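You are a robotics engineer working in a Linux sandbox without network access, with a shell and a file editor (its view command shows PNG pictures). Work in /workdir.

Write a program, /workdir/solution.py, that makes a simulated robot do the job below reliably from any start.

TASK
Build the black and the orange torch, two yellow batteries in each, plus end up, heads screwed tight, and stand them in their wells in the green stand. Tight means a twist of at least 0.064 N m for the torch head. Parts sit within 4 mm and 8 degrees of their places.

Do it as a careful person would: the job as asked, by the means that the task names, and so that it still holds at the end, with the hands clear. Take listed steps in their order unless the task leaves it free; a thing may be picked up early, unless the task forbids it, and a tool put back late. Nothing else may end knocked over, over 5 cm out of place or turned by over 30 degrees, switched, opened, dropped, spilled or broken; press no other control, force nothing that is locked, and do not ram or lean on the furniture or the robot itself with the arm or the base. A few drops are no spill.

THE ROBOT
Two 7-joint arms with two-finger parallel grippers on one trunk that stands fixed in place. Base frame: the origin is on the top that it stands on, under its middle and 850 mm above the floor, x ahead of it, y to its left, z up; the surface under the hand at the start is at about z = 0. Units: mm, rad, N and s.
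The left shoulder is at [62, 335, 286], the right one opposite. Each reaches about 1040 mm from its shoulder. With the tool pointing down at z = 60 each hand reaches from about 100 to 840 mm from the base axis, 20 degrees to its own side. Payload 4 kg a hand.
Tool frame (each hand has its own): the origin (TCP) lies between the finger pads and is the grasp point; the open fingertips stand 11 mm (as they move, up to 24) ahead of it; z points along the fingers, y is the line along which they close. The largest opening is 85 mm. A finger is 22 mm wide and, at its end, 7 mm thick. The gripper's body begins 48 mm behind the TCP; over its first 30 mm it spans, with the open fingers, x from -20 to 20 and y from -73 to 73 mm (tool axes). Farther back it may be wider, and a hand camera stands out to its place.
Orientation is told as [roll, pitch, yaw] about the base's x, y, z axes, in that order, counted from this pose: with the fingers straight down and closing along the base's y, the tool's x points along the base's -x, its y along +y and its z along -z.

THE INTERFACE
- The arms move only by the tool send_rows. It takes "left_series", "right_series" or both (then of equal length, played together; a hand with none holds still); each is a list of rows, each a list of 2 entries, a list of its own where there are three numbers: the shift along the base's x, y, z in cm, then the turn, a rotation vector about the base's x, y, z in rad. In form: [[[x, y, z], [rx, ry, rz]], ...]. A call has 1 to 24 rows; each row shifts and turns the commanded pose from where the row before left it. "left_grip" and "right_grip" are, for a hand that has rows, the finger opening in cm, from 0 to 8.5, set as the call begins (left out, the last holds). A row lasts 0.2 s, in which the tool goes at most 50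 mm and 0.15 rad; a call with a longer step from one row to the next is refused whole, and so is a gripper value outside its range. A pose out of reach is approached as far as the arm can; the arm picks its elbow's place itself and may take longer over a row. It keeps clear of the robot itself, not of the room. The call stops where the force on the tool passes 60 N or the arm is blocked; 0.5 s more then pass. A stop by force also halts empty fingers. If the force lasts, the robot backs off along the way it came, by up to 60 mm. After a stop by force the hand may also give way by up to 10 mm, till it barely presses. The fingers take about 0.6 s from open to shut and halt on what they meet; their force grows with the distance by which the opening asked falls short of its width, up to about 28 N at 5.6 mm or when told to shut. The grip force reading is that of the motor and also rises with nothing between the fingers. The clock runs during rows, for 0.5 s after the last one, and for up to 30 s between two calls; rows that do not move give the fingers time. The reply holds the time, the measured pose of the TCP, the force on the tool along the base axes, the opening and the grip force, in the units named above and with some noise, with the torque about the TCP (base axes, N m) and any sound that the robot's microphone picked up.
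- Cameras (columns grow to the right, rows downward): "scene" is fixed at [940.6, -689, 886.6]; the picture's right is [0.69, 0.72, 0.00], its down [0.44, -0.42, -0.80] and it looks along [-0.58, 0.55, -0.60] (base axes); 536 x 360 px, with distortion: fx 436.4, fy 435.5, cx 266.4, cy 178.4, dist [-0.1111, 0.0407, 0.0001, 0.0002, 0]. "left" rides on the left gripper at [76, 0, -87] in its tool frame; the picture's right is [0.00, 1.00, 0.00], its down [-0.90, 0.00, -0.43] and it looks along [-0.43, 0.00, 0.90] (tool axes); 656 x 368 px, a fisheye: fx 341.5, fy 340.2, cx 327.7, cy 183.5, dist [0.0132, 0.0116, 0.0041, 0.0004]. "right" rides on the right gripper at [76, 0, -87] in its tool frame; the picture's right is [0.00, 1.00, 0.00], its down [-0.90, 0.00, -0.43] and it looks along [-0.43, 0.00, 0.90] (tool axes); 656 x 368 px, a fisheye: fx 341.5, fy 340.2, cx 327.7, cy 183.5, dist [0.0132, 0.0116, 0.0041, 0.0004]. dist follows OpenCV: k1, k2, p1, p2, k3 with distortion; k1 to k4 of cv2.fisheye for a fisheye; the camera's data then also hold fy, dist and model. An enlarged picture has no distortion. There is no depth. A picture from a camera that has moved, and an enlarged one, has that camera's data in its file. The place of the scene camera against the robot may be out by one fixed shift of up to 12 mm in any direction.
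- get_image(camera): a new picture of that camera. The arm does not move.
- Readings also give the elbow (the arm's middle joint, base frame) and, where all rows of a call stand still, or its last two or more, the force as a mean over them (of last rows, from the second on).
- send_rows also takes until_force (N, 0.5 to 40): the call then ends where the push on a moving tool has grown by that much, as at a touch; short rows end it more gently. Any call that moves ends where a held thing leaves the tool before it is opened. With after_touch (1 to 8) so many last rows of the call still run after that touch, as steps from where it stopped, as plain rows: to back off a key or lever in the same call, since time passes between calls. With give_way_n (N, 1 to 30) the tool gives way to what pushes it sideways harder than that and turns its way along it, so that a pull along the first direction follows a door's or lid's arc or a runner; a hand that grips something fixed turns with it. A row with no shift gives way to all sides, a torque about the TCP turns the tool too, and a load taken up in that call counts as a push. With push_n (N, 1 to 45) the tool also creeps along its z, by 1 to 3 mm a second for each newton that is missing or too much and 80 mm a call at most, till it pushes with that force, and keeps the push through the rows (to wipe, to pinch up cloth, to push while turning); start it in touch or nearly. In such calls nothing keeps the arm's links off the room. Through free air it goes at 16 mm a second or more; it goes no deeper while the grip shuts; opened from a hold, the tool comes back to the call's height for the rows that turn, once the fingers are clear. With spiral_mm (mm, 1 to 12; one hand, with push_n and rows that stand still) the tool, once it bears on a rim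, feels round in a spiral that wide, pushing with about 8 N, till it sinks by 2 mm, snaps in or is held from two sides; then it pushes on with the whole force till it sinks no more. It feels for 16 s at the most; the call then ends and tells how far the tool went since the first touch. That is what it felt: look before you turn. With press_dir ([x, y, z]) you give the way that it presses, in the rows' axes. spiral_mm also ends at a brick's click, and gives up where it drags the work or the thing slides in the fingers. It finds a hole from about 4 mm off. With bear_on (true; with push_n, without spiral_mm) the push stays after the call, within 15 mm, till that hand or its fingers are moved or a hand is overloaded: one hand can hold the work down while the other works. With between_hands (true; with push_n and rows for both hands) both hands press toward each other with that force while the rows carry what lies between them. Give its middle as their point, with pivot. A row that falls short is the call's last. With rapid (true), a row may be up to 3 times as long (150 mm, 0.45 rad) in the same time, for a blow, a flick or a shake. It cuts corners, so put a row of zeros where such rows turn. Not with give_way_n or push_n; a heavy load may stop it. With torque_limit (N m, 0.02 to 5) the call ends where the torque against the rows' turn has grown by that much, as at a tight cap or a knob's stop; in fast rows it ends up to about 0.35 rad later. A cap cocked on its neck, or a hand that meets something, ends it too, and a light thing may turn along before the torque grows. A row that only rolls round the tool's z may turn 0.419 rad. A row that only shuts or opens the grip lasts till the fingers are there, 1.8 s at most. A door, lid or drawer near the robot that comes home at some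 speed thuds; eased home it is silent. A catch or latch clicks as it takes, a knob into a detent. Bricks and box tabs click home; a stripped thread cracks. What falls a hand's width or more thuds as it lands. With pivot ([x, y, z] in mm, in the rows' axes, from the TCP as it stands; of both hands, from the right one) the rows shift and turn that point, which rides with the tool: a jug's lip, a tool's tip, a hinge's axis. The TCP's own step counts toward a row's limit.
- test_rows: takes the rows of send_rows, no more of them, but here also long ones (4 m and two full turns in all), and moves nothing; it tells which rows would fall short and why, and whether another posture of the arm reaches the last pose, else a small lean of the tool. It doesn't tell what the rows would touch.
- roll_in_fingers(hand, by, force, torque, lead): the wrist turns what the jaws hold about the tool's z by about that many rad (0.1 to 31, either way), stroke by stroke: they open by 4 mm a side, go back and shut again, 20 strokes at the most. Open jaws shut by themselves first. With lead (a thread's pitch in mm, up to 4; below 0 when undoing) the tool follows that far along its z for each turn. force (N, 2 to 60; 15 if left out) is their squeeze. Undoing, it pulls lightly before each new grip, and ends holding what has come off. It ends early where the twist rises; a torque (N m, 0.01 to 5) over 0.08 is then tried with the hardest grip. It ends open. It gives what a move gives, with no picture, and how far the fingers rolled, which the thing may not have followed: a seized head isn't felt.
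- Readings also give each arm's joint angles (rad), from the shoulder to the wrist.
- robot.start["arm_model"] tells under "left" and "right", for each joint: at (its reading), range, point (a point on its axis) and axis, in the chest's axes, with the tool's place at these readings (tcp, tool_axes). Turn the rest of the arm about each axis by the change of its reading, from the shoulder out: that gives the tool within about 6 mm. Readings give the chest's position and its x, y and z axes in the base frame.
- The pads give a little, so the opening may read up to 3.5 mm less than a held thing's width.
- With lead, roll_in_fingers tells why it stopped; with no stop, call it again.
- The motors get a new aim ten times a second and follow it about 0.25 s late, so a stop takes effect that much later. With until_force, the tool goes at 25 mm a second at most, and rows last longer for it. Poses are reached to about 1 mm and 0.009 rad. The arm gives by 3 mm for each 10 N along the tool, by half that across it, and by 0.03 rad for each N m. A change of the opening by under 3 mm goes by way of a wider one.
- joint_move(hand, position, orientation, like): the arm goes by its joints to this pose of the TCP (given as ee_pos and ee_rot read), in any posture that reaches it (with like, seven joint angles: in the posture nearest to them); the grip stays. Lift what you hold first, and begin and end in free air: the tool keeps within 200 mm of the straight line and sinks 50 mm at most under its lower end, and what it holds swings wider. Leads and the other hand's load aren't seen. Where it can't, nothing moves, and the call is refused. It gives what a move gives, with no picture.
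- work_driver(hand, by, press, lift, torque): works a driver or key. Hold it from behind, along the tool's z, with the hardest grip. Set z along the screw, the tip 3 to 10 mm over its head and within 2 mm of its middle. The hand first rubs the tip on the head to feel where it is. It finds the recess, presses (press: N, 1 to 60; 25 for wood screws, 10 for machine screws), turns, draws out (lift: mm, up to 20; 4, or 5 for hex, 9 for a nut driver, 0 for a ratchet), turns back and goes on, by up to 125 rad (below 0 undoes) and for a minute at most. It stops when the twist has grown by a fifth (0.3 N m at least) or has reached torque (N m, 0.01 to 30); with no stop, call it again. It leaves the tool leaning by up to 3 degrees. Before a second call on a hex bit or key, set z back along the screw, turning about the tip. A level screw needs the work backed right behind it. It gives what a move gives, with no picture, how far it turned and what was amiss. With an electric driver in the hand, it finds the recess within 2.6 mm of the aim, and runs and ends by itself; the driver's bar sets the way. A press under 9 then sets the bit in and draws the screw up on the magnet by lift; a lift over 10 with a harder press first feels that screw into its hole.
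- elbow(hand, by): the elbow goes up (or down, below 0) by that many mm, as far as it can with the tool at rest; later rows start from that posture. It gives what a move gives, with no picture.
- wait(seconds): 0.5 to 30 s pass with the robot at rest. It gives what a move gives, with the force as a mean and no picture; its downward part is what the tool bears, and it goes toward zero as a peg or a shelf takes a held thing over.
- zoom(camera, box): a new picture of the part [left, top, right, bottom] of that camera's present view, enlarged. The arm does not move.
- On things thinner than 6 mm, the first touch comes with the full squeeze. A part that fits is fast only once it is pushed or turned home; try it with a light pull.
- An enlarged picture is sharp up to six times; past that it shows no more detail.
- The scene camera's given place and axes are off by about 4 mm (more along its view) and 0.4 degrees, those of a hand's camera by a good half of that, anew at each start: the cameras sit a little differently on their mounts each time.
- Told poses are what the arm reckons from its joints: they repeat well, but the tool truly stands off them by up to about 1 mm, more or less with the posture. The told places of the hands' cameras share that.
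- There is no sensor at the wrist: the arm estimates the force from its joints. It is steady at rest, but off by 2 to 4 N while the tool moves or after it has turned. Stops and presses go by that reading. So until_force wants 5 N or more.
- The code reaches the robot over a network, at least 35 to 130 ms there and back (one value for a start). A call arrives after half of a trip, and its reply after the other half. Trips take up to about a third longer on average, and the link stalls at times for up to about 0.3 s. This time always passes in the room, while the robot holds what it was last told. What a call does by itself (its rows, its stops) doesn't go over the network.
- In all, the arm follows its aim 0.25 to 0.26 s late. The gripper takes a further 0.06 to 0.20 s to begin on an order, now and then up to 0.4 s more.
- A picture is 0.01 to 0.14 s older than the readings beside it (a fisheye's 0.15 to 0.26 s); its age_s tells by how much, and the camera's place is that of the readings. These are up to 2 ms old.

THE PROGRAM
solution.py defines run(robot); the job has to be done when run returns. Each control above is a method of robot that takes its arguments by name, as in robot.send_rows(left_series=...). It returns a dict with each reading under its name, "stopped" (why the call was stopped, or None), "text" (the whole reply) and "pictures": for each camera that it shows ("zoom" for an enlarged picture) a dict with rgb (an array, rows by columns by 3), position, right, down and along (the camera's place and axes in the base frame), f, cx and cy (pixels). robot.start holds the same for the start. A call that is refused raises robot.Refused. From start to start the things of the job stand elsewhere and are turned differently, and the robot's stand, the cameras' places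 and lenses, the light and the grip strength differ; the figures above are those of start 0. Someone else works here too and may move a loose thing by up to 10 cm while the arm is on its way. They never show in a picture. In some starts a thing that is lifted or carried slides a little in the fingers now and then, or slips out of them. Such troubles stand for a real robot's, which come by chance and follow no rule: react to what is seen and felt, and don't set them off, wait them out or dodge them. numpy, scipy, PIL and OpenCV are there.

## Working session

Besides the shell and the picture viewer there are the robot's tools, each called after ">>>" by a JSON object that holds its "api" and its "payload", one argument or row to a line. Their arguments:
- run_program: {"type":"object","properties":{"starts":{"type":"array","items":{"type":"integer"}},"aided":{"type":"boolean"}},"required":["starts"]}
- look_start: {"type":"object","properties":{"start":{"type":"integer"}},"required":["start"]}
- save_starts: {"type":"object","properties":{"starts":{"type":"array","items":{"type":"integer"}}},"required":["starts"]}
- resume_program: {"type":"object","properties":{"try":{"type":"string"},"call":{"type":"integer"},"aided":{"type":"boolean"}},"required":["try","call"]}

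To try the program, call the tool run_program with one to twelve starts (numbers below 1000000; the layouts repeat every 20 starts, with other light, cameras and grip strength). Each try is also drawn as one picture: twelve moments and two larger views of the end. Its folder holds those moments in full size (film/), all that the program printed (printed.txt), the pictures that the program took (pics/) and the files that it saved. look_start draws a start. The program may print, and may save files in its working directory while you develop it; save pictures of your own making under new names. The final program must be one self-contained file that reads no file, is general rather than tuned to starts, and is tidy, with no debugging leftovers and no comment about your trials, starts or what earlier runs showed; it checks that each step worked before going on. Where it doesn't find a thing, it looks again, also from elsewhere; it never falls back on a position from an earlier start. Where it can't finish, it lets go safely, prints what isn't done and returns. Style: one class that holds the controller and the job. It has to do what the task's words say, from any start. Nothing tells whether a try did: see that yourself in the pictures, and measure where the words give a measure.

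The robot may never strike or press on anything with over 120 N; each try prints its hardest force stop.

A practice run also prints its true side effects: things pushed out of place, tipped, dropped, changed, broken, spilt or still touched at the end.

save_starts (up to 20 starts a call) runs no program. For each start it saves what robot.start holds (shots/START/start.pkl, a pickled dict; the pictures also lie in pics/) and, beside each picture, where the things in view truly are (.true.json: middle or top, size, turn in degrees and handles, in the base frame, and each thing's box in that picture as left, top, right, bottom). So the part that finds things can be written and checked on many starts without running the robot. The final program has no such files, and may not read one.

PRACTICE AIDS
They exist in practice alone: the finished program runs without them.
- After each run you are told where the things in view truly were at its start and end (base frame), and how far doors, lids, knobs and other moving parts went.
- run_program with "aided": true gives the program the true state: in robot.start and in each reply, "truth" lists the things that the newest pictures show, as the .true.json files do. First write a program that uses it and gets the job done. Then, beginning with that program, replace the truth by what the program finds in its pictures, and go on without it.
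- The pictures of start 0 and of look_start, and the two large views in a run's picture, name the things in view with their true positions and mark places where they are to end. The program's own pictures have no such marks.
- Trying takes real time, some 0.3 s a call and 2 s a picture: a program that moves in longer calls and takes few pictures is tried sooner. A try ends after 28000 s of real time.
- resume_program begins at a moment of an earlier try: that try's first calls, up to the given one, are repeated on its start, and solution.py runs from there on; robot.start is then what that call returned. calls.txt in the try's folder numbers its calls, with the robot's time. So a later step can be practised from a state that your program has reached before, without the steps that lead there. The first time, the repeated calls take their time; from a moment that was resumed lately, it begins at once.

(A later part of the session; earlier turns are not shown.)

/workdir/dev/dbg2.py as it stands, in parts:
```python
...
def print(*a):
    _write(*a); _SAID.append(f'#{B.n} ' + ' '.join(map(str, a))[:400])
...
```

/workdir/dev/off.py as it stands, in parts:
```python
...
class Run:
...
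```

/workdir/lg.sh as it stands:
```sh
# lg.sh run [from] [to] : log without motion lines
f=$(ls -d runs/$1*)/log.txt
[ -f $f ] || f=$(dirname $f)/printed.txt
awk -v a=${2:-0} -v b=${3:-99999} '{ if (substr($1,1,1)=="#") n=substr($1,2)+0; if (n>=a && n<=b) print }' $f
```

```bash
cd /workdir && sh lg.sh 014_start47 165 190 | cut -c1-200; sh lg.sh 014_start41 | grep -B14 -A28 'slipped' | cut -c1-210
```

```text
#165 t273         send r n22 p[403.8, 146.0, 368.9] F[-1.3, -0.2, -2.4] w32.3 g40.5 e72 q[0.8, 0.5, -0.6, 1.2, 0.7, 1.4, 1.7]  
#165 t273    gauge right
#166 t273       fit orange barrel top [404.31 146.47 365.65] axis [ 0.07 -0.11  0.99] share 0.98 n 152
#166 t273     = True
#166 t273     hold <orange barrel [0.97 0.11 3.18] [-0.5   0.   -0.87]> [ 0.86 -0.14 -0.49]
#167 t273       fit tube top [391.11 163.94 207.71] axis [ 0.07 -0.12  0.99] share 0.89 n 81
#168 t274         send r n2 p[400.9, 145.1, 359.5] F[-0.6, -0.1, -3.4] w32.3 g40.5 e73 q  
#169 t275         send r n1 p[399.3, 148.3, 338.3] F[-1.8, -1.1, -2.9] w32.3 g40.5 e75 q  
#169 t275    lower right <seat tube [391.11 163.94 207.71]> 95.00
#170 t280         send r n24 p[398.0, 152.1, 296.7] F[0.1, 2.5, -0.7] w32.3 g40.6 e78 q[0.8, 0.5, -0.6, 1.4, 0.7, 1.1, 1.6] {'until_force': 5} STOP stopped in row 22 (right hand): the force on the too
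#171 t284         send r n24 p[396.3, 156.0, 264.9] F[0.3, 1.4, 0.0] w32.3 g40.5 e79 q[0.8, 0.6, -0.5, 1.4, 0.8, 1.1, 1.5] {'until_force': 5} STOP stopped in row 20 (right hand): the force on the tool
#172 t286         send r n14 p[396.2, 156.0, 264.9] F[2.2, -0.7, 2.9] w32.3 g40.3 e79 q[0.8, 0.6, -0.5, 1.4, 0.8, 1.1, 1.5] {'until_force': 5} STOP stopped in row 4 (right hand): the force on the tool
#172 t286     = 67.30
#173 t288         send r n9 p[403.1, 142.9, 359.5] F[0.1, -0.2, -0.3] w32.3 g39.6 e74 q  
the orange barrel did not go into the tube
#173 t288   insert right <seat tube [391.11 163.94 207.71]>
#174 t289         send r n2 p[401.9, 144.8, 369.9] F[0.9, -1.3, 0.4] w32.3 g40.1 e72 q  
#174 t289    gauge right
#175 t289       fit orange barrel top [402.93 145.49 366.45] axis [ 0.07 -0.12  0.99] share 0.97 n 151
#175 t289     = True
#175 t289     hold <orange barrel [0.62 0.26 3.6 ] [-0.5   0.   -0.87]> [ 0.85 -0.18 -0.49]
#176 t289       fit tube top [391.05 164.14 207.76] axis [ 0.07 -0.12  0.99] share 0.91 n 81
#177 t290         send r n2 p[400.4, 144.8, 359.6] F[1.1, 0.1, 1.4] w32.3 g40.2 e72 q  
#178 t291         send r n1 p[398.0, 148.9, 338.8] F[0.7, 0.1, 0.9] w32.3 g40.3 e74 q  
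#179 t292         send r n1 p[400.3, 147.7, 338.3] F[2.2, -1.6, 0.5] w32.3 g40.4 e74 q  
#180 t292         send r n1 p[398.5, 148.6, 338.5] F[2.1, 0.0, 0.6] w32.3 g40.8 e73 q  
#180 t292    lower right <seat tube [391.05 164.14 207.76]> 95.00
#181 t294         send r n24 p[398.7, 149.5, 330.6] F[-1.4, -2.3, 0.4] w32.3 g40.4 e74 q[0.8, 0.5, -0.6, 1.3, 0.7, 1.2, 1.6] {'until_force': 5} STOP stopped in row 6 (right hand): the force on the too
#182 t295         send r n24 p[398.5, 149.2, 330.6] F[-1.1, -0.8, 1.3] w32.3 g40.1 e74 q[0.8, 0.5, -0.6, 1.3, 0.7, 1.2, 1.6] {'until_force': 5} STOP stopped in row 4 (right hand): the force on the too
#182 t295     = 1.47
#182 t295    feel_in right <seat tube [391.05 164.14 207.76]>
#183 t306         send r n3 p[396.0, 155.6, 263.5] F[-1.2, 1.1, -0.5] w32.3 g40.4 e77 q {'push_n': 4, 'spiral_mm': 4} 
#183 t306         >> ['the right tool went since the first touch: [-2.3, 6.4, -67.2]']
#183 t306    lower right <seat tube [391.05 164.14 207.76]> 95.00
#184 t308         send r n14 p[394.8, 157.8, 247.3] F[0.2, 1.9, 0.9] w32.3 g40.6 e78 q[0.8, 0.6, -0.5, 1.5, 0.8, 1.0, 1.4] {'until_force': 5} STOP stopped in row 10 (right hand): the force on the tool
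#185 t310         send r n5 p[394.7, 158.9, 238.2] F[-2.0, 0.9, 0.5] w32.3 g40.1 e78 q {'until_force': 5} 
#185 t310     = 94.38
#186 t311         send r n1 p[395.4, 158.6, 238.6] F[0.1, -0.5, -0.8] w49.3 g0.0 e78 q {'right_grip': 4.9} 
#187 t312         send r n3 p[397.8, 152.9, 282.8] F[1.2, -0.2, -0.7] w49.3 g0.1 e76 q  
#187 t312   sits <orange barrel [ 131.06 -226.23  121.92] [0. 0. 1.]> <seat tube [391.05 164.14 207.76]> 108.00
#188 t314         send r n6 p[416.8, 148.4, 310.3] F[1.1, 1.6, -0.1] w49.3 g0.0 e70 q  
#189 t314       fit orange rim top [392.51 162.19 221.53] axis [ 0.07 -0.12  0.99] share 0.98 n 106
#189 t314    = True
#189 t314 load_batteries orange
#189 t314  bring <yellow battery [ 145.48 -112.09   49.98] [0. 0. 1.]> <seat orange rim [392.51 162.19 221.53]> .
#189 t314   pick <yellow battery [ 145.48 -112.09   49.98] [0. 0. 1.]> <seat orange rim [392.51 162.19 221.53]>
#189 t314    plan_grasp <yellow battery [ 145.48 -112.09   49.98] [0. 0. 1.]> <seat orange rim [392.51 162.19 221.53]>
#189 t314     = <grasp right [ 145.48 -112.09   53.01] z[ 0.07 -0.25 -0.97] x[-0.25  0.93 -0.26] o46.0 True>
#190 t315         send r n1 p[417.1, 148.0, 310.1] F[0.5, -0.5, 0.2] w45.9 g0.0 e70 q {'right_grip': 4.6} 
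#63 t72    examine left <yellow battery [ 270.96 -200.12   49.98] [0. 0. 1.]>
#64 t72       fit yellow battery top [ 270.66 -200.29   49.99] axis [-0.  0.  1.] share 0.94 n 147
#64 t72     key None
#64 t72    plan_grasp <yellow battery [ 270.66 -200.29   49.99] [0. 0. 1.]> <seat black rim [392.62 162.7  222.28]>
#64 t72     = <grasp left [ 270.66 -200.28   50.99] z[-0. -0. -1.] x[-0.87 -0.5   0.  ] o46.0 True>
#65 t74         send l n3 p[270.1, -201.0, 83.4] F[1.4, 2.5, 1.1] w45.6 g0.1 e60 q  
#66 t75         send l n1 p[270.6, -200.1, 82.9] F[0.5, 1.4, 0.6] w45.6 g0.0 e59 q  
#67 t77         send l n8 p[270.9, -200.4, 50.2] F[1.0, 0.6, 1.0] w45.6 g0.1 e60 q {'until_force': 7} 
#67 t77    take left <yellow battery [ 270.66 -200.29   49.99] [0. 0. 1.]> <yellow battery [ 270.66 -200.29   49.99] [0. 0. 1.]>
#68 t78         send l n1 p[271.2, -200.3, 51.0] F[0.5, 0.8, 0.5] w26.0 g28.2 e59 q {'left_grip': 0.0} 
#68 t78     = True
#69 t79         send l n3 p[270.8, -200.4, 85.9] F[0.2, 0.9, -0.4] w0.0 g20.9 e60 q  
#70 t82         wait l n0 p[270.7, -200.3, 85.8] F[0.2, 1.0, -0.2] w0.0 g20.8 e60 q {'seconds': 2} 
#70 t82         wait r n0 p[281.0, -579.5, 299.5] F[-0.5, 0.0, -2.1] w85.2 g0.1 e1 q {'seconds': 2} 
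the yellow battery slipped from the left hand
#70 t82   pick <yellow battery [ 270.66 -200.29   49.99] [0. 0. 1.]> <seat black rim [392.62 162.7  222.28]>
#70 t82    plan_grasp <yellow battery [ 270.66 -200.29   49.99] [0. 0. 1.]> <seat black rim [392.62 162.7  222.28]>
#70 t82     = <grasp left [ 270.66 -200.28   50.99] z[-0. -0. -1.] x[-0.87 -0.5   0.  ] o46.0 True>
#71 t83         send l n1 p[270.8, -200.3, 85.8] F[0.1, 1.0, -0.3] w45.6 g0.0 e60 q {'left_grip': 4.6} 
#72 t85         send l n2 p[249.4, -212.3, 120.8] F[1.3, 0.0, 1.4] w45.6 g0.0 e58 q  
#72 t85    examine left <yellow battery [ 270.66 -200.29   49.99] [0. 0. 1.]>
#73 t85       fit yellow battery top [ 270.37 -199.09   49.99] axis [-0.  0.  1.] share 0.92 n 147
#73 t85     key None
#73 t85    plan_grasp <yellow battery [ 270.37 -199.09   49.99] [0. 0. 1.]> <seat black rim [392.62 162.7  222.28]>
#73 t85     = <grasp left [ 270.37 -199.09   50.99] z[-0. -0. -1.] x[-0.87 -0.5   0.  ] o46.0 True>
#74 t86         send l n3 p[270.6, -199.0, 82.6] F[1.1, 0.4, 0.7] w45.6 g0.0 e62 q  
#75 t87         send l n1 p[270.4, -199.2, 82.8] F[1.0, 0.4, 0.5] w45.6 g0.0 e61 q  
#76 t89         send l n8 p[270.2, -199.0, 51.1] F[-0.7, 0.7, 0.8] w45.6 g0.1 e62 q {'until_force': 7} 
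#76 t89    take left <yellow battery [ 270.37 -199.09   49.99] [0. 0. 1.]> <yellow battery [ 270.37 -199.09   49.99] [0. 0. 1.]>
#77 t91         send l n1 p[270.2, -198.9, 51.1] F[-0.5, 1.0, 0.7] w25.6 g27.3 e62 q {'left_grip': 0.0} 
#77 t91     = True
#78 t92         send l n3 p[269.8, -199.2, 87.1] F[0.1, 0.1, -0.3] w25.6 g27.5 e62 q  
#78 t92   insert left <seat black rim [392.62 162.7  222.28]>
#79 t97         send l n18 p[431.7, 219.7, 309.9] F[0.5, -0.5, 0.5] w25.6 g27.7 e22 q[0.2, 0.3, -0.2, 1.5, 0.1, 1.4, 1.7]  
#79 t97    gauge left
#80 t97       fit yellow battery top [431.57 219.5  308.79] axis [ 0.06 -0.14  0.99] share 0.97 n 97
#80 t97     = True
#80 t97     hold <yellow battery [ 0.32 -0.12  1.08] [ 0.02 -0.   -1.  ]> None
#81 t97       fit black rim top [392.13 162.47 222.3 ] axis [ 0.07 -0.12  0.99] share 0.93 n 139
#82 t98         send l n4 p[397.1, 153.0, 300.7] F[0.6, 0.6, -0.1] w25.6 g27.4 e27 q  
#83 t99         send l n1 p[396.5, 156.1, 278.7] F[0.0, -0.7, 0.4] w25.6 g27.7 e28 q  
#83 t99    lower left <seat black rim [392.13 162.47 222.3 ]> 24.00
#84 t103         send l n15 p[394.9, 158.8, 248.6] F[-2.0, -0.6, 0.4] w25.6 g27.8 e25 q[0.4, 0.3, -0.2, 1.7, 0.1, 1.3, 1.5] {'until_force': 5} 
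```

```bash
cd /workdir/dev && cat > t12.py <<'E'
from off import *
import re
for k in ('013_start21','014_start40','014_start42','014_start43','014_start47'):
    r=Run(k); L=open(r.d+'/printed.txt').read().split('\n')
    ns=[int(l.split()[0][1:]) for l in L if 'insert' in l and 'seat tube' in l]
    first=[t for t in r.truths[min(n for n in r.truths if n>38)] if 'barrel' in t['name'] or 'black torch sw' in t['name']]
    print(k,[(t['name'],t.get('centre'),t.get('yaw',t.get('turn'))) for t in first])
    for n in sorted(r.truths):
        if ns[0]<n<ns[-1]+22:
            print('   ',n,[(t['name'][6:12],t.get('centre'),t.get('yaw',t.get('turn')),t.get('tilt')) for t in r.truths[n] if ('barrel' in t['name'] or 'orange torch sw' in t['name']) and t['centre'][2]>150])
E
python3 t12.py; cd ..; for s in 40 42 43; do sh lg.sh 014_start$s | grep -A4 'lower .*seat tube' | cut -c1-150; done
```

```text
013_start21 [('torch barrel', [388.0, 170.0, 162.0], -81.0), ('torch barrel', [188.0, -91.0, 61.0], 55.0), ('black torch switch', [370.0, 165.0, 181.0], None)]
    154 [('barrel', [449.0, 143.0, 305.0], -81.0, 8), (' torch', [431.0, 137.0, 324.0], None, None)]
    155 [('barrel', [449.0, 142.0, 305.0], -81.0, 8)]
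    165 [('barrel', [388.0, 170.0, 162.0], -81.0, 8), (' torch', [371.0, 165.0, 181.0], None, None)]
    168 [('barrel', [388.0, 170.0, 162.0], -81.0, 8)]
014_start40 [('torch barrel', [338.0, 271.0, 162.0], -81.0), ('torch barrel', [288.0, -124.0, 61.0], -67.0)]
    178 [('barrel', [341.0, 278.0, 306.0], -80.0, 8), (' torch', [324.0, 272.0, 325.0], None, None)]
    179 [('barrel', [341.0, 277.0, 306.0], -80.0, 8)]
    184 []
    195 []
    204 [('barrel', [375.0, 323.0, 305.0], -81.0, 8), (' torch', [358.0, 317.0, 324.0], None, None)]
    205 [('barrel', [375.0, 323.0, 305.0], -81.0, 8)]
    216 [('barrel', [338.0, 270.0, 162.0], -81.0, 8), (' torch', [321.0, 265.0, 181.0], None, None)]
    219 [('barrel', [338.0, 270.0, 162.0], -81.0, 8)]
014_start42 [('torch barrel', [388.0, 121.0, 162.0], -81.0), ('torch barrel', [228.0, -124.0, 61.0], 7.0), ('black torch switch', [370.0, 115.0, 181.0], None)]
    161 [('barrel', [376.0, 174.0, 306.0], -82.0, 8), (' torch', [359.0, 169.0, 325.0], None, None)]
    162 [('barrel', [376.0, 174.0, 306.0], -82.0, 8), (' torch', [359.0, 169.0, 325.0], None, None)]
    172 [('barrel', [388.0, 120.0, 162.0], -81.0, 8), (' torch', [371.0, 115.0, 181.0], None, None)]
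    175 [('barrel', [388.0, 120.0, 162.0], -81.0, 8)]
014_start43 [('torch barrel', [338.0, 270.0, 162.0], -81.0), ('torch barrel', [299.0, -130.0, 61.0], -44.0), ('black torch switch', [320.0, 265.0, 181.0], None)]
    169 [('barrel', [321.0, 210.0, 305.0], -82.0, 8), (' torch', [304.0, 205.0, 324.0], None, None)]
    170 [('barrel', [321.0, 210.0, 305.0], -82.0, 8), (' torch', [304.0, 205.0, 324.0], None, None)]
    180 [('barrel', [339.0, 270.0, 162.0], -81.0, 8), (' torch', [321.0, 265.0, 181.0], None, None)]
    183 [('barrel', [339.0, 270.0, 162.0], -81.0, 8)]
014_start47 [('torch barrel', [388.0, 170.0, 162.0], -81.0), ('torch barrel', [132.0, -226.0, 61.0], 130.0), ('black torch switch', [370.0, 165.0, 181.0], None)]
    166 [('barrel', [398.0, 154.0, 306.0], -81.0, 8), (' torch', [380.0, 149.0, 325.0], None, None)]
    167 [('barrel', [398.0, 154.0, 306.0], -81.0, 8), (' torch', [380.0, 149.0, 324.0], None, None)]
    175 [('barrel', [397.0, 153.0, 307.0], -79.0, 8), (' torch', [379.0, 148.0, 325.0], None, None)]
    176 [('barrel', [397.0, 153.0, 307.0], -79.0, 8), (' torch', [379.0, 148.0, 325.0], None, None)]
    189 [('barrel', [388.0, 170.0, 162.0], -82.0, 8), (' torch', [370.0, 165.0, 181.0], None, None)]
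    192 [('barrel', [388.0, 170.0, 162.0], -82.0, 8), (' torch', [370.0, 165.0, 181.0], None, None)]
#209 t333    lower left <seat tube [340.82 265.87 207.63]> 95.00
#210 t339         send l n24 p[347.5, 253.9, 287.6] F[0.5, 0.7, 1.1] w32.8 g25.6 e35 q[-0.2, 0.1, -0.7, 1.8, 0.2, 1.3, 1.6] {'until_force': 5} 
#210 t339         >> ['hardest press of base, trunk or arm so far: 59 N']
#211 t344         send l n24 p[344.7, 259.5, 239.9] F[-0.4, 1.1, -0.3] w32.8 g26.1 e49 q[-0.3, 0.2, -0.7, 1.9, 0.2, 1.2, 1.5] {'until_force': 5} 
#211 t344         >> ['hardest press of base, trunk or arm so far: 59 N']
#165 t269    lower right <seat tube [390.43 115.89 208.62]> 95.00
#166 t274         send r n24 p[397.3, 104.7, 286.1] F[0.1, -1.2, 0.5] w32.8 g26.9 e38 q[1.0, 0.6, 0.4, 1.2, -0.3, 1.4, -2.0] {'until_force': 5} 
#167 t278         send r n24 p[395.2, 108.6, 256.3] F[-0.4, 3.6, -2.5] w32.8 g26.6 e39 q[1.0, 0.6, 0.4, 1.2, -0.3, 1.3, -1.9] {'until_force': 5} STOP 
#168 t281         send r n12 p[393.8, 110.9, 236.3] F[-2.2, 2.0, 1.8] w32.8 g26.9 e40 q[1.0, 0.6, 0.3, 1.3, -0.3, 1.3, -1.9] {'until_force': 5} 
#168 t281     = 93.01
#173 t264    lower right <seat tube [341.06 265.8  207.93]> 95.00
#174 t269         send r n24 p[348.6, 255.2, 290.5] F[1.3, 1.4, -0.2] w32.8 g44.9 e53 q[0.9, 0.6, -0.4, 1.1, 0.1, 1.1, -0.0] {'until_force': 5} 
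#175 t274         send r n24 p[345.2, 261.0, 242.0] F[-1.0, 2.5, 0.2] w32.8 g44.3 e56 q[0.9, 0.7, -0.4, 1.2, 0.1, 0.9, -0.0] {'until_force': 5} 
#176 t276         send r n3 p[344.7, 261.5, 238.1] F[-1.7, 2.3, 0.8] w32.8 g44.7 e56 q {'until_force': 5} 
#176 t276     = 95.39
```

```bash
cd /workdir && wc -l src/*.py && cat src/a_head.py
```

```text
  207 src/a_head.py
  378 src/b_vision.py
  355 src/c_control.py
  255 src/d_find.py
  374 src/e_job.py
    4 src/f_run.py
 1573 total
"""Builds the black and the orange torch and stands them in their wells.

Each torch is built in the bench's slotted tube, which keeps the barrel from turning while the head is screwed on.
All parts are round, and are measured by laying their outlines on the edges in the hand cameras' pictures.
Lengths are in mm, angles in rad, and places in the base frame unless told otherwise.
"""
from dataclasses import dataclass, field, replace

import cv2
import numpy as np
from scipy.optimize import least_squares
from scipy.spatial.transform import Rotation, Slerp

UP = np.array([0.0, 0.0, 1.0])
TOOL_DOWN = np.diag([-1.0, 1.0, -1.0])
HANDS = ('left', 'right')
OTHER = {'left': 'right', 'right': 'left'}
SIDE = {'left': 1.0, 'right': -1.0}
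STILL = [[0.0, 0.0, 0.0], [0.0, 0.0, 0.0]]
ROLL_LIMIT = 2.6
TWIST = 0.2                                     # N m, with which the heads are tightened

# Radius and length of the parts, and how far the fingers reach down them.
SIZES = {'battery': (13.0, 50.0), 'barrel': (16.5, 122.0), 'head': (21.3, 30.0), 'torch': (21.3, 142.0)}
FINGER_REACH = 23.0

# Colour planes in which edges are sought.
LIGHT, YELLOW, ORANGE = range(3)

# Outlines, from the middle of the top face. A row is (kind, radius, level, plane, sign). 'side' is the pair of
# flanks, down to a further level; 'end' the silhouette of an end; 'band' a line round the wall; 'ring' a circle on
# an end face, or as deep in a recess as told, with the radius of its mouth; 'near' a ring's half toward the camera;
# and 'hint' such a half of the tube round the part, which helps to find it but not to measure it. The sign tells
# whether the plane rises or falls outward (for a band: toward the foot); 0 is either.
OUTLINES = {
    'yellow battery': [('ring', 12.55, -1.0, LIGHT, -1), ('side', 12.9, -10.0, YELLOW, -1, -46.0),
                       ('band', 12.7, -8.4, YELLOW, 1), ('band', 12.7, -48.4, YELLOW, -1)],
    'black well': [('ring', 19.4, 0.0, LIGHT, -1), ('ring', 27.0, 0.0, LIGHT, 1)],
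    'orange well': [('ring', 19.3, 0.0, ORANGE, 1), ('ring', 27.0, 0.0, ORANGE, -1)],
    'tube': [('ring', 17.35, 0.0, LIGHT, 1), ('end', 20.7, 0.0, LIGHT, -1)],
}
for name, paint, fall, border in (('black', LIGHT, 1, 0), ('orange', ORANGE, -1, -1)):
    OUTLINES[name + ' rim'] = [('ring', 14.05, 0.0, LIGHT, 1), ('end', 16.35, -1.1, paint, fall),
                               ('hint', 17.35, -14.0, LIGHT, 1)]
    OUTLINES[name + ' barrel'] = OUTLINES[name + ' rim'][:2] + [
        ('side', 16.4, -4.0, paint, fall, -118.0), ('end', 16.3, -122.0, paint, fall)]
    OUTLINES[name + ' lens'] = [('near', 18.7, -0.1, paint, -fall), ('ring', 18.75, -1.2, paint, -fall, 1.0, 18.7),
                                ('end', 21.2, 0.0, paint, border), ('side', 21.6, -8.0, paint, border, -24.0)]
    OUTLINES[name + ' head'] = OUTLINES[name + ' lens'] + [
        ('end', 20.7, -30.0, paint, border), ('ring', 17.0, -30.0, LIGHT, 0),
        ('ring', 12.45, -19.6, LIGHT, 1, 10.4, 16.3), ('ring', 3.0, -25.9, LIGHT, -1, 4.0, 16.3)]
    OUTLINES[name + ' torch'] = OUTLINES[name + ' lens'] + [
        ('side', 16.4, -45.0, paint, fall, -138.0), ('end', 16.3, -142.0, paint, fall)]

# The bench's fixed furniture, from the middle of the green stand, with y from the orange well to the black one.
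WELL_SPACING, WELL_TOP, WELL_DEPTH = 84.0, 40.0, 34.0
TUBE_MOUTH, TUBE_AXIS, TUBE_DEPTH = (-54.2, 490.8, 208.4), (0.07, -0.12, 0.99), 108.0
NEST = (-72.5, 403.0, 36.0)
# Boxes (x, y, half x, half y, turn, top) to keep clear of.
FURNITURE = np.array([
    (0, 0, 33, 84, 0, 40),            # green stand
    (-72, 451, 56, 111, 0, 36),       # fixture plate
    (-115, 471, 16, 38, 0.75, 75),    # its sensor
    (-64, 508, 32, 34, 0, 150),       # tube, with its leads
    (-56, 494, 22, 24, 0, 208),
    (-17, 226, 50, 82, -0.73, 36),    # second fixture
    (-88, 251, 15, 24, 0.75, 58),
    (-40, 268, 14, 14, 0, 80),
    (44, 178, 14, 14, 0, 80),
    (168, 221, 50, 76, 0, 55),        # bulb fixture
    (87, 128, 23, 23, 0, 452),        # lamp post
    (87, 128, 31, 30, 0, 250),
    (135, 175, 26, 32, 0, 310),
    (108, -114, 38, 135, 0, 42),      # rack and its torches
    (105, -147, 23, 88, 0, 151),
    (-150, -44, 85, 62, 0, 15),       # tray and its batteries
    (-150, -47, 67, 44, 0, 55),
    (-35, -194, 22, 86, 0, 40),       # spare bulbs
    (-180, -194, 52, 66, 0, 55),      # battery tester
    (-150, -440, 65, 55, 0, 70),      # meters and supply
    (110, -380, 75, 80, 0, 80),
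    (20, 1010, 100, 120, 0, 150),
    (-160, 560, 35, 290, 0, 1),       # cables
    (55, 385, 25, 20, 0, 1),
], float)

# The robot's own mast and arm mounts, as such boxes in the base frame.
MAST = np.array([(0, 0, 50, 30, 0, 42), (0, 0, 30, 50, 0, 42), (0, 0, 40, 40, 0, 60), (-16, 0, 90, 26, 0, 115),
                 (-5, 0, 25, 20, 0, 250), (-45, 0, 30, 20, 0, 480), (-95, 0, 40, 20, 0, 900)], float)
MOUNTS = np.array([(60, 330, 44, 44, 0, 330), (60, -330, 44, 44, 0, 330)], float)


# Geometry

def norm(v):
    return np.linalg.norm(v, axis=-1)


def unit(v):
    v = np.asarray(v, float)
    return v / (norm(v)[..., None] + 1e-12)


def dot(a, b):
    return np.sum(a * b, axis=-1)


def aside(v, axis):
    """The part of v that is square to axis."""
    return v - axis * dot(v, axis)[..., None]


def across(v, axis):
    return unit(aside(v, axis))


def turn(vector):
    return Rotation.from_rotvec(vector).as_matrix()


def frame(z, x):
    """The axes (as columns) with this z, and x as near to the given one as may be."""
    z = unit(z)
    x = across(np.asarray(x, float), z)
    return np.stack(np.broadcast_arrays(x, np.cross(z, x), z), axis=-1)


def square_to(axis):
    """Two unit vectors that are square to axis and to each other; the second is level."""
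    return frame(axis, UP if abs(axis[2]) < 0.95 else [1.0, 0.0, 0.0]).T[:2]


def around(axis, count):
    """So many unit vectors, evenly spread round an axis."""
    angles = np.arange(count) * 2 * np.pi / count
    return np.column_stack([np.cos(angles), np.sin(angles)]) @ square_to(axis)


def angle(a, b):
    return np.arccos(np.clip(dot(unit(a), unit(b)), -1, 1))


def angle_about(axis, a, b):
    """The angle by which a must turn about axis to point toward b."""
    a, b = aside(a, axis), aside(b, axis)
    return np.arctan2(dot(np.cross(a, b), axis), dot(a, b))


def swing(a, b):
    """The least rotation that takes direction a to direction b."""
    return turn(unit(np.cross(a, b)) * angle(a, b))


def grid(*spans, step):
    """All shifts on a grid that reaches as far as each of these vectors, both ways."""
    shifts = np.zeros((1, 3))
    for span in spans:
        count = int(norm(span) / step)
        shifts = (shifts[:, None] + np.outer(np.arange(-count, count + 1) * step, unit(span))).reshape(-1, 3)
    return shifts


def fingertip(opening):
    """How far ahead of the TCP the fingertips stand at this opening."""
    return np.interp(opening, [0, 26, 45, 65, 85], [24.5, 24.0, 22.0, 18.0, 11.0])


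def hand_spheres(opening):
    """Spheres (x, y, z, radius), in the tool frame, that cover the hand."""
    half, tip = opening / 2, fingertip(opening)
    finger = [(x, half + 4, tip - 4, 4.5) for x in (-7, 7)]
    finger += [(x, half + 6.5, tip - z, 7) for x in (-5, 5) for z in (13, 24, 35)]
    finger += [(x, half + 17, tip - 52, 12) for x in (-6, 6)]
    finger += [(0, half / 2 + 33, -52, 18), (0, half / 5 + 47, -72, 18), (0, 18, -75, 27)]
    body = [(0, 0, -112, 40), (-38, 0, -90, 21), (-38, 0, -112, 21), (81, 0, -96, 24), (55, 0, -112, 16),
            (60, 24, -155, 30), (60, -24, -155, 30)] + [(0, 0, z, 46) for z in (-155, -195, -235, -275)]
    return np.array(finger + [(x, -y, z, r) for x, y, z, r in finger] + body + [(0, 0, -310, 58)], float)


def placed(spheres, position, axes):
    """Spheres of the tool frame, at tool poses (..., 3) and (..., 3, 3)."""
    centres = position[..., None, :] + spheres[:, :3] @ np.swapaxes(axes, -1, -2)
    return np.concatenate([centres, np.broadcast_to(spheres[:, 3:], centres.shape[:-1] + (1,))], axis=-1)


def beyond_boxes(points, boxes):
    """How far each point lies beyond each box along its three axes: (3, ..., boxes)."""
    dx, dy = points[..., 0, None] - boxes[:, 0], points[..., 1, None] - boxes[:, 1]
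    cos, sin = np.cos(boxes[:, 4]), np.sin(boxes[:, 4])
    return np.stack([np.abs(cos * dx + sin * dy) - boxes[:, 2], np.abs(cos * dy - sin * dx) - boxes[:, 3],
                     points[..., 2, None] - boxes[:, 5]])


def box_gaps(spheres, boxes):
    """For each set of spheres (..., n, 4) the least gap to boxes that stand on the bench."""
    out = beyond_boxes(spheres, boxes)
    gaps = np.sqrt(np.sum(np.maximum(out, 0) ** 2, axis=0)) + np.minimum(out.max(axis=0), 0)
    return (gaps.min(axis=-1) - spheres[..., 3]).min(axis=-1)


def sphere_gaps(spheres, others):
    """For each set of spheres (..., n, 4) the least gap to the other spheres (m, 4)."""
    a, b = spheres[..., :3], others[:, :3]
    gaps = np.sqrt(np.maximum(dot(a, a)[..., None] - 2 * a @ b.T + dot(b, b), 0)) - others[:, 3]
    return (gaps.min(axis=-1) - spheres[..., 3]).min(axis=-1)
```

```bash
cd /workdir && cat src/b_vision.py
```

```text
# Vision. A view is a picture with its camera's lens, place ('eye') and axes.

def project(view, points):
    """The pixels (..., 2) at which a view shows points."""
    x, y, z = np.moveaxis((points - view['eye']) @ view['axes'], -1, 0)
    k = view.get('dist')
    if view.get('model') == 'fisheye':
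        r = np.hypot(x, y) + 1e-9
        t = np.minimum(np.arctan2(r, z), 1.5)
        scale = t * (1 + k[0] * t ** 2 + k[1] * t ** 4 + k[2] * t ** 6 + k[3] * t ** 8) / r
    else:
        scale = 1 / np.maximum(z, 1.0)
        if k is not None:
            r2 = np.minimum((x * x + y * y) * scale ** 2, 2.0)
            scale = scale * (1 + k[0] * r2 + k[1] * r2 ** 2)
    return np.stack([view['cx'] + view['f'] * x * scale, view['cy'] + view.get('fy', view['f']) * y * scale], -1)


def pixels_per_mm(view, point):
    return view['f'] / norm(point - view['eye'])


def inside(view, pixels):
    rows, columns = view['rgb'].shape[:2]
    return np.all((pixels >= 2) & (pixels <= [columns - 3, rows - 3]), axis=-1)


def sample(image, pixels):
    """The image's values at pixels (n, m, 2)."""
    pixels = pixels.astype(np.float32)
    return cv2.remap(image, pixels[..., 0], pixels[..., 1], cv2.INTER_LINEAR, borderMode=cv2.BORDER_REPLICATE)


def sample_planes(planes, plane, pixels):
    """The values at pixels (n, m, 2), each of the n rows in its own colour plane."""
    values = np.empty(pixels.shape[:2], np.float32)
    for index in np.unique(plane):
        values[plane == index] = sample(planes[index], pixels[plane == index])
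    return values


def colour_planes(rgb):
    """Brightness, yellowness and orangeness of a picture."""
    red, green, blue = cv2.split(cv2.GaussianBlur(rgb.astype(np.float32), (0, 0), 1.0))
    return [0.5 * np.log((red + green + blue) / 3 + 12),
            (np.minimum(red, green) - blue) / (np.minimum(red, green) + blue + 30),
            (red - green) / (red + green + 30)]


def colour_map(view, height):
    """Where each colour shows on a level over the bench, on a 2 mm grid: the places, and a mask for each colour."""
    x, y = np.meshgrid(np.arange(-150.0, 800, 2), np.arange(-750.0, 800, 2), indexing='ij')
    places = np.dstack([x, y, np.full_like(x, height)])
    pixels = project(view, places)
    shown = inside(view, pixels)
    if not shown.any():
        return places, dict.fromkeys(('yellow', 'orange', 'green', 'black'), shown)
    rgb = sample(view['rgb'], pixels).astype(np.float32)
    bench = rgb[shown]
    white = np.median(bench[bench.min(axis=1) >= np.percentile(bench.min(axis=1), 70)], axis=0) + 1
    hue, saturation, value = cv2.split(cv2.cvtColor(rgb / white, cv2.COLOR_RGB2HSV))
    vivid = shown & (saturation > 0.4) & (value > 0.15)
    return places, {'yellow': vivid & (hue > 33) & (hue < 58), 'orange': vivid & (hue > 8) & (hue <= 33),
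                    'green': shown & (saturation > 0.22) & (value > 0.15) & (hue > 100) & (hue < 175),
                    'black': shown & (value < 0.45) & (saturation < 0.4)}


def behind(eye, points, spheres):
    """Which points are hidden from eye by any of the spheres."""
    sight, centres = (points - eye)[..., None, :], spheres[:, :3] - eye
    nearest = sight * np.clip(dot(sight, centres) / dot(sight, sight), 0, 1)[..., None]
    return np.any(norm(nearest - centres) < spheres[:, 3], axis=-1)


def hidden(view, points):
    """Which points the fingers of the camera's own hand, or the view's 'cover' of spheres, hide."""
    if 'tcp' not in view:
        return np.zeros(len(points), bool)
    half, tip = view['opening'] / 2, fingertip(view['opening'])
    eye, ends = (view['eye'] - view['tcp']) @ view['tool'], (points - view['tcp']) @ view['tool']
    lengths = np.minimum(np.linspace(50, 160, 40)[:, None], norm(ends - eye))
    x, y, z = np.moveaxis(eye + unit(ends - eye) * lengths[..., None], -1, 0)
    pad = (np.abs(x) < 12.5) & (np.abs(y) > half - 0.7) & (np.abs(y) < half + 15) & (z < tip + 1.5)
    link = (np.abs(x) < 21) & (np.abs(y) > half - 8) & (np.abs(y) < 75) & (z < tip - 38)
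    return np.any(pad | link, axis=0) | behind(view['eye'], points, view.get('cover', np.zeros((0, 4))))


def contour(outline, top, axis, eye):
    """The points of an outline that face eye: places, tangents, outward directions, planes and signs."""
    toward = across(eye - top + 1e-6, axis)
    sideways = np.cross(axis, toward)
    distance, height = dot(eye - top, toward), dot(eye - top, axis)
    pieces = [(np.zeros((0, 3)),) * 3 + (np.zeros(0, int),) * 2]
    for kind, radius, level, plane, sign, *more in outline:
        flank = np.arccos(radius / max(distance, radius))
        facing = 1 if level > -15 else -1
        face_shows = facing * (height - level) > 0.25 * distance
        if kind == 'ring' and face_shows:
            first, last = 0.05, 2 * np.pi - 0.05
        elif kind in ('near', 'hint') and face_shows:
            first, last = -1.3, 1.3
        elif kind == 'end' and facing * (height - level) > 0:
            first, last = flank + 0.2, 2 * np.pi - flank - 0.2
        elif kind in ('end', 'band', 'side') and flank > 0.6:
            first, last = 0.15 - flank, flank - 0.15
        else:
            continue
        if kind == 'side':
            count = int(min((level - more[0]) * distance / np.hypot(distance, height), 40))
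            angles, levels = np.repeat([-flank, flank], count), np.tile(np.linspace(level, more[0], count), 2)
        else:
            angles = np.linspace(first, last, int((last - first) * max(radius, 6) / 1.3))
            levels = np.full(len(angles), level)
        radial = np.outer(np.cos(angles), toward) + np.outer(np.sin(angles), sideways)
        if kind == 'ring' and more:
            depth, mouth = more
            sight = radius * radial + (distance * toward - radius * radial) * depth / abs(height - level)
            radial, levels = radial[norm(sight) < mouth], levels[norm(sight) < mouth]
        tangent = 0 * radial + axis if kind == 'side' else np.cross(axis, radial)
        out = {'band': 0 * radial - axis, 'end': radial + facing * axis}.get(kind, radial)
        pieces.append((top + np.outer(levels, axis) + radius * radial, tangent, out,
                       np.full(len(out), plane), np.full(len(out), sign)))
    return [np.concatenate(column) for column in zip(*pieces)]


def contour_in(view, outline, top, axis):
    """The contour's points that a view shows, with their pixels, pixel normals, planes and signs."""
    points, tangent, out, plane, sign = contour(outline, top, axis, view['eye'])
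    pixels = project(view, points)
    normal = unit(project(view, points + 0.1 * tangent) - pixels)[:, ::-1] * [1, -1]
    normal *= np.sign(dot(normal, project(view, points + 0.1 * out) - pixels))[:, None]
    shown = inside(view, pixels) & ~hidden(view, points)
    return points[shown], pixels[shown], normal[shown], plane[shown], sign[shown]


def match(view, outline, guesses, blur):
    """Tries guesses (top, axis, shifts) of an outline's place. Returns the best one's score, top and axis.

    Each point counts for it where it lies on an edge that is blur (mm) wide, and against it where not.
    """
    width = max(1.0, blur * pixels_per_mm(view, guesses[0][0]))
    planes = {row[3]: cv2.GaussianBlur(view['planes'][row[3]], (0, 0), 0.7 * width) for row in outline}
    best = -np.inf, guesses[0][0], guesses[0][1]
    for top, axis, shifts in guesses:
        points, _, normal, plane, sign = contour_in(view, outline, top, axis)
        if len(points) < 20:
            continue
        pixels, step = project(view, points[:, None] + shifts), width * normal[:, None]
        slope = sample_planes(planes, plane, pixels + step) - sample_planes(planes, plane, pixels - step)
        slope = np.where(sign[:, None] == 0, np.abs(slope), slope * sign[:, None])
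        scores = np.sum(np.tanh(slope / 0.15) - 0.3, axis=0)
        if scores.max() > best[0]:
            best = scores.max(), top + shifts[np.argmax(scores)], axis
    return best


def edge_points(view, outline, top, axis, reach):
    """The strongest edge within reach (mm) of each contour point: points, normals, edge pixels, strengths."""
    points, pixels, normal, plane, sign = contour_in(view, [row for row in outline if row[0] != 'hint'], top, axis)
    width = max(3.0, reach * pixels_per_mm(view, top))
    steps = np.arange(-width - 1.5, width + 1.51, 0.5)
    values = sample_planes(view['planes'], plane, pixels[:, None] + steps[None, :, None] * normal[:, None])
    slope = values[:, 6:] - values[:, :-6]
    slope = np.where(sign[:, None] == 0, np.abs(slope), slope * sign[:, None])
    best = np.argmax(slope * (1 - 0.4 * (steps[3:-3] / width) ** 2), axis=1)
    return points, normal, pixels + steps[3:-3][best][:, None] * normal, slope[np.arange(len(points)), best]


def remounted(view, error):
    """The view with its camera shifted (mm) and turned (rad) in the tool frame."""
    tool = view['tool']
    return dict(view, eye=view['eye'] + tool @ error[:3], axes=turn(tool @ error[3:]) @ view['axes'])


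MOUNT_SPREAD = np.array([3.0, 2.5, 4.5, 0.004, 0.004, 0.004])


@dataclass
class Fit:
    """Where an outline was found, the share of it that lies on edges, and so many points in all."""
    top: np.ndarray
    axis: np.ndarray
    share: float
    count: int
    mount: np.ndarray

    @property
    def score(self):
        return (self.share - 0.55) * self.count


def fit(views, outline, top, axis, shifts, turns, mount=False, reaches=(1.5, 0.8, 0.5)):
    """Fits an outline to the edges in views, from top and axis.

    The three shifts (mm) and two turns (rotation vectors) tell by about how much it may be off.
    With mount, the camera's error of mounting is fitted too.
    """
    def unpack(x):
        seen = [remounted(view, x[5:] * MOUNT_SPREAD) for view in views] if mount else views
        return top + x[:3] @ shifts, turn(x[3:5] @ turns), seen

    def misses(x, matches):
        centre, rotation, seen = unpack(x)
        return np.concatenate([dot(project(view, centre + local @ rotation.T) - found, normal) / scale
                               for view, (local, normal, found, scale) in zip(seen, matches)])

    def cost(x, matches, spread):
        miss = misses(x, matches) / spread
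        return np.concatenate([0.3 * np.sign(miss) * np.sqrt(np.log1p(miss ** 2)), x])

    x = np.zeros(11 if mount else 5)
    for reach in reaches:
        centre, rotation, seen = unpack(x)
        matches, count = [], 0
        for view in seen:
            points, normal, found, strength = edge_points(view, outline, centre, rotation @ axis, reach)
            good = strength > 0.025
            count += len(points)
            matches.append(((points[good] - centre) @ rotation, normal[good], found[good], pixels_per_mm(view, centre)))
        x = least_squares(cost, x, args=(matches, 0.3 * reach), x_scale='jac', max_nfev=25).x
    centre, rotation, _ = unpack(x)
    tolerance = max(0.4, norm(views[0]['eye'] - centre) / 600)
    share = np.sum(np.abs(misses(x, matches)) < tolerance) / max(count, 40)
    return Fit(centre, rotation @ axis, share, count, x[5:] * MOUNT_SPREAD if mount else np.zeros(6))


def fit_standing(view, outline, top, axis, span, doubt=0.2):
    """Finds an outline of known level and axis within span (mm) of where it is expected.

    doubt tells by about how much its level may seem to be off.
    """
    plane, sight, start = square_to(axis), unit(top - view['eye']), top
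    for reach, step in ((span, 1.2), (2.0, 0.5)):
        start = match(view, outline, [(start, axis, grid(*(reach * plane), step=step))], step)[1]
    found = fit([view], outline, start, axis, np.vstack([20 * plane, doubt * sight]), 0.002 * plane)
    sight = found.top - view['eye']
    return replace(found, top=found.top + sight * dot(top - found.top, axis) / dot(sight, axis))


def fit_lying(view, outline, top, axis, length, span, sweep):
    """Finds the outline of a lying part within span (mm) and sweep (rad) of where it is expected."""
    for reach, arc, step in ((span, sweep, 1.5), (3.0, 5 / length, 0.7)):
        middle, shifts = top - axis * length / 2, grid([reach, 0, 0], [0, reach, 0], step=step)
        axes = turn(grid(arc * UP, step=3 * step / length)) @ axis
        _, top, axis = match(view, outline, [(middle + a * length / 2, a, shifts) for a in axes], step)
    return fit([view], outline, top, axis, np.diag([20, 20, 0.7]), np.array([0.3 * UP, 0.02 * np.cross(UP, axis)]))


def fit_mount(views, tops, outline, axis):
    """How a hand's camera is off on its mount, from views in which an outline of known level seemed to be at tops.

    Returns the outline's fit, with that error.
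    """
    def misses(x):
        seen = [(project(remounted(view, x[3:] * MOUNT_SPREAD), tops[0] + x[:3]) - project(view, top))
                / (0.2 * pixels_per_mm(view, top)) for view, top in zip(views, tops)]
        return np.concatenate(seen + [x[3:], [x[:3] @ axis / 0.3]])

    x = least_squares(misses, np.zeros(9), loss='soft_l1', f_scale=2).x
    plane, error = square_to(axis), x[3:] * MOUNT_SPREAD
    found = fit([remounted(view, error) for view in views], outline, tops[0] + x[:3], axis,
                np.vstack([20 * plane, 0.3 * axis]), 0.005 * plane, mount=True, reaches=(2.0, 1.2, 0.8, 0.5))
    return replace(found, mount=error + found.mount)


def find_tab(view, top, axis):
    """The direction of the brass tab on a barrel's rim, which lies over its switch; None if it does not show."""
    directions = around(axis, 180)
    points = top + np.array([14.5, 15.2])[:, None, None] * directions
    green = sample(view['rgb'], project(view, points))[..., 1].astype(float).min(axis=0)
    green[hidden(view, points[0])] = np.median(green)
    smooth = np.convolve(np.tile(green, 3), np.hanning(11)[1:-1] / 5, 'same')[180:360]
    peak = np.argmax(smooth)
    if smooth[peak] < 1.3 * np.median(green) + 5:
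        return None
    weights = np.maximum(green - (smooth[peak] + np.median(green)) / 2, 0) * (directions @ directions[peak] > 0.95)
    return unit(weights @ directions)


# The things of the job

@dataclass(eq=False)
class Part:
    """A round part, told by the middle of its top face and the direction from its foot to its top.

    top is None while its place is not known; it is then sought from `near` on. key is the direction of a
    barrel's switch, and sunk how deep the part sits in something.
    """
    colour: str
    kind: str
    top: np.ndarray = None
    axis: np.ndarray = field(default_factory=UP.copy)
    key: np.ndarray = None
    sunk: float = 0.0
    near: np.ndarray = None

    def __str__(self):
        return f'{self.colour} {self.kind}'

    @property
    def radius(self):
        return SIZES[self.kind][0]

    @property
    def length(self):
        return SIZES[self.kind][1]

    @property
    def middle(self):
        return self.top - self.axis * self.length / 2

    @property
    def foot(self):
        return self.top - self.axis * self.length

    @property
    def lying(self):
        return abs(self.axis[2]) < 0.7

    @property
    def way_out(self):
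        return self.axis if self.sunk else UP

    @property
    def outline(self):
        """What shows of the part: of one that sits in something, only its top."""
        shown = {'barrel': 'rim'}.get(self.kind, 'lens') if self.sunk else self.kind
        return OUTLINES[f'{self.colour} {shown}']

    def spheres(self):
        first, last = self.radius * 0.7, self.length - self.radius * 0.7
        levels = np.linspace(first, max(first, last), int(1.5 * self.length / self.radius) + 1)
        return np.column_stack([self.top - np.outer(levels, self.axis), np.full(len(levels), self.radius * 1.1)])

    def carried(self, position, axes):
        """This part, which is told in the tool frame, in the base frame."""
        return replace(self, top=position + axes @ self.top, axis=axes @ self.axis,
                       key=None if self.key is None else axes @ self.key)

    def gripped(self, position, axes):
        """This part in the frame of a tool at this pose."""
        return self.carried(-axes.T @ position, axes.T)

    def tool_poses(self, top, axis, keys):
        """Tool poses that bring this part, told in the tool frame, to top and axis, turned toward each of keys."""
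        key = square_to(self.axis)[0] if self.key is None else self.key
        axes = frame(axis, keys) @ frame(self.axis, key).T
        return top - axes @ self.top, axes


@dataclass
class Seat:
    """Where a part is to go: a mouth with its outline (None for the bare bench), and how deep the foot goes in.

    In a firm seat the part comes to bear; in another it is let go as far down as the fingers can take it.
    key is the direction in which a barrel's switch has to point.
    """
    outline: str
    top: np.ndarray
    axis: np.ndarray
    depth: float
    firm: bool
    key: np.ndarray = None


@dataclass
class Grasp:
    hand: str
    position: np.ndarray
    axes: np.ndarray
    opening: float
    direct: bool


class Trouble(Exception):
    """A step did not work."""
```

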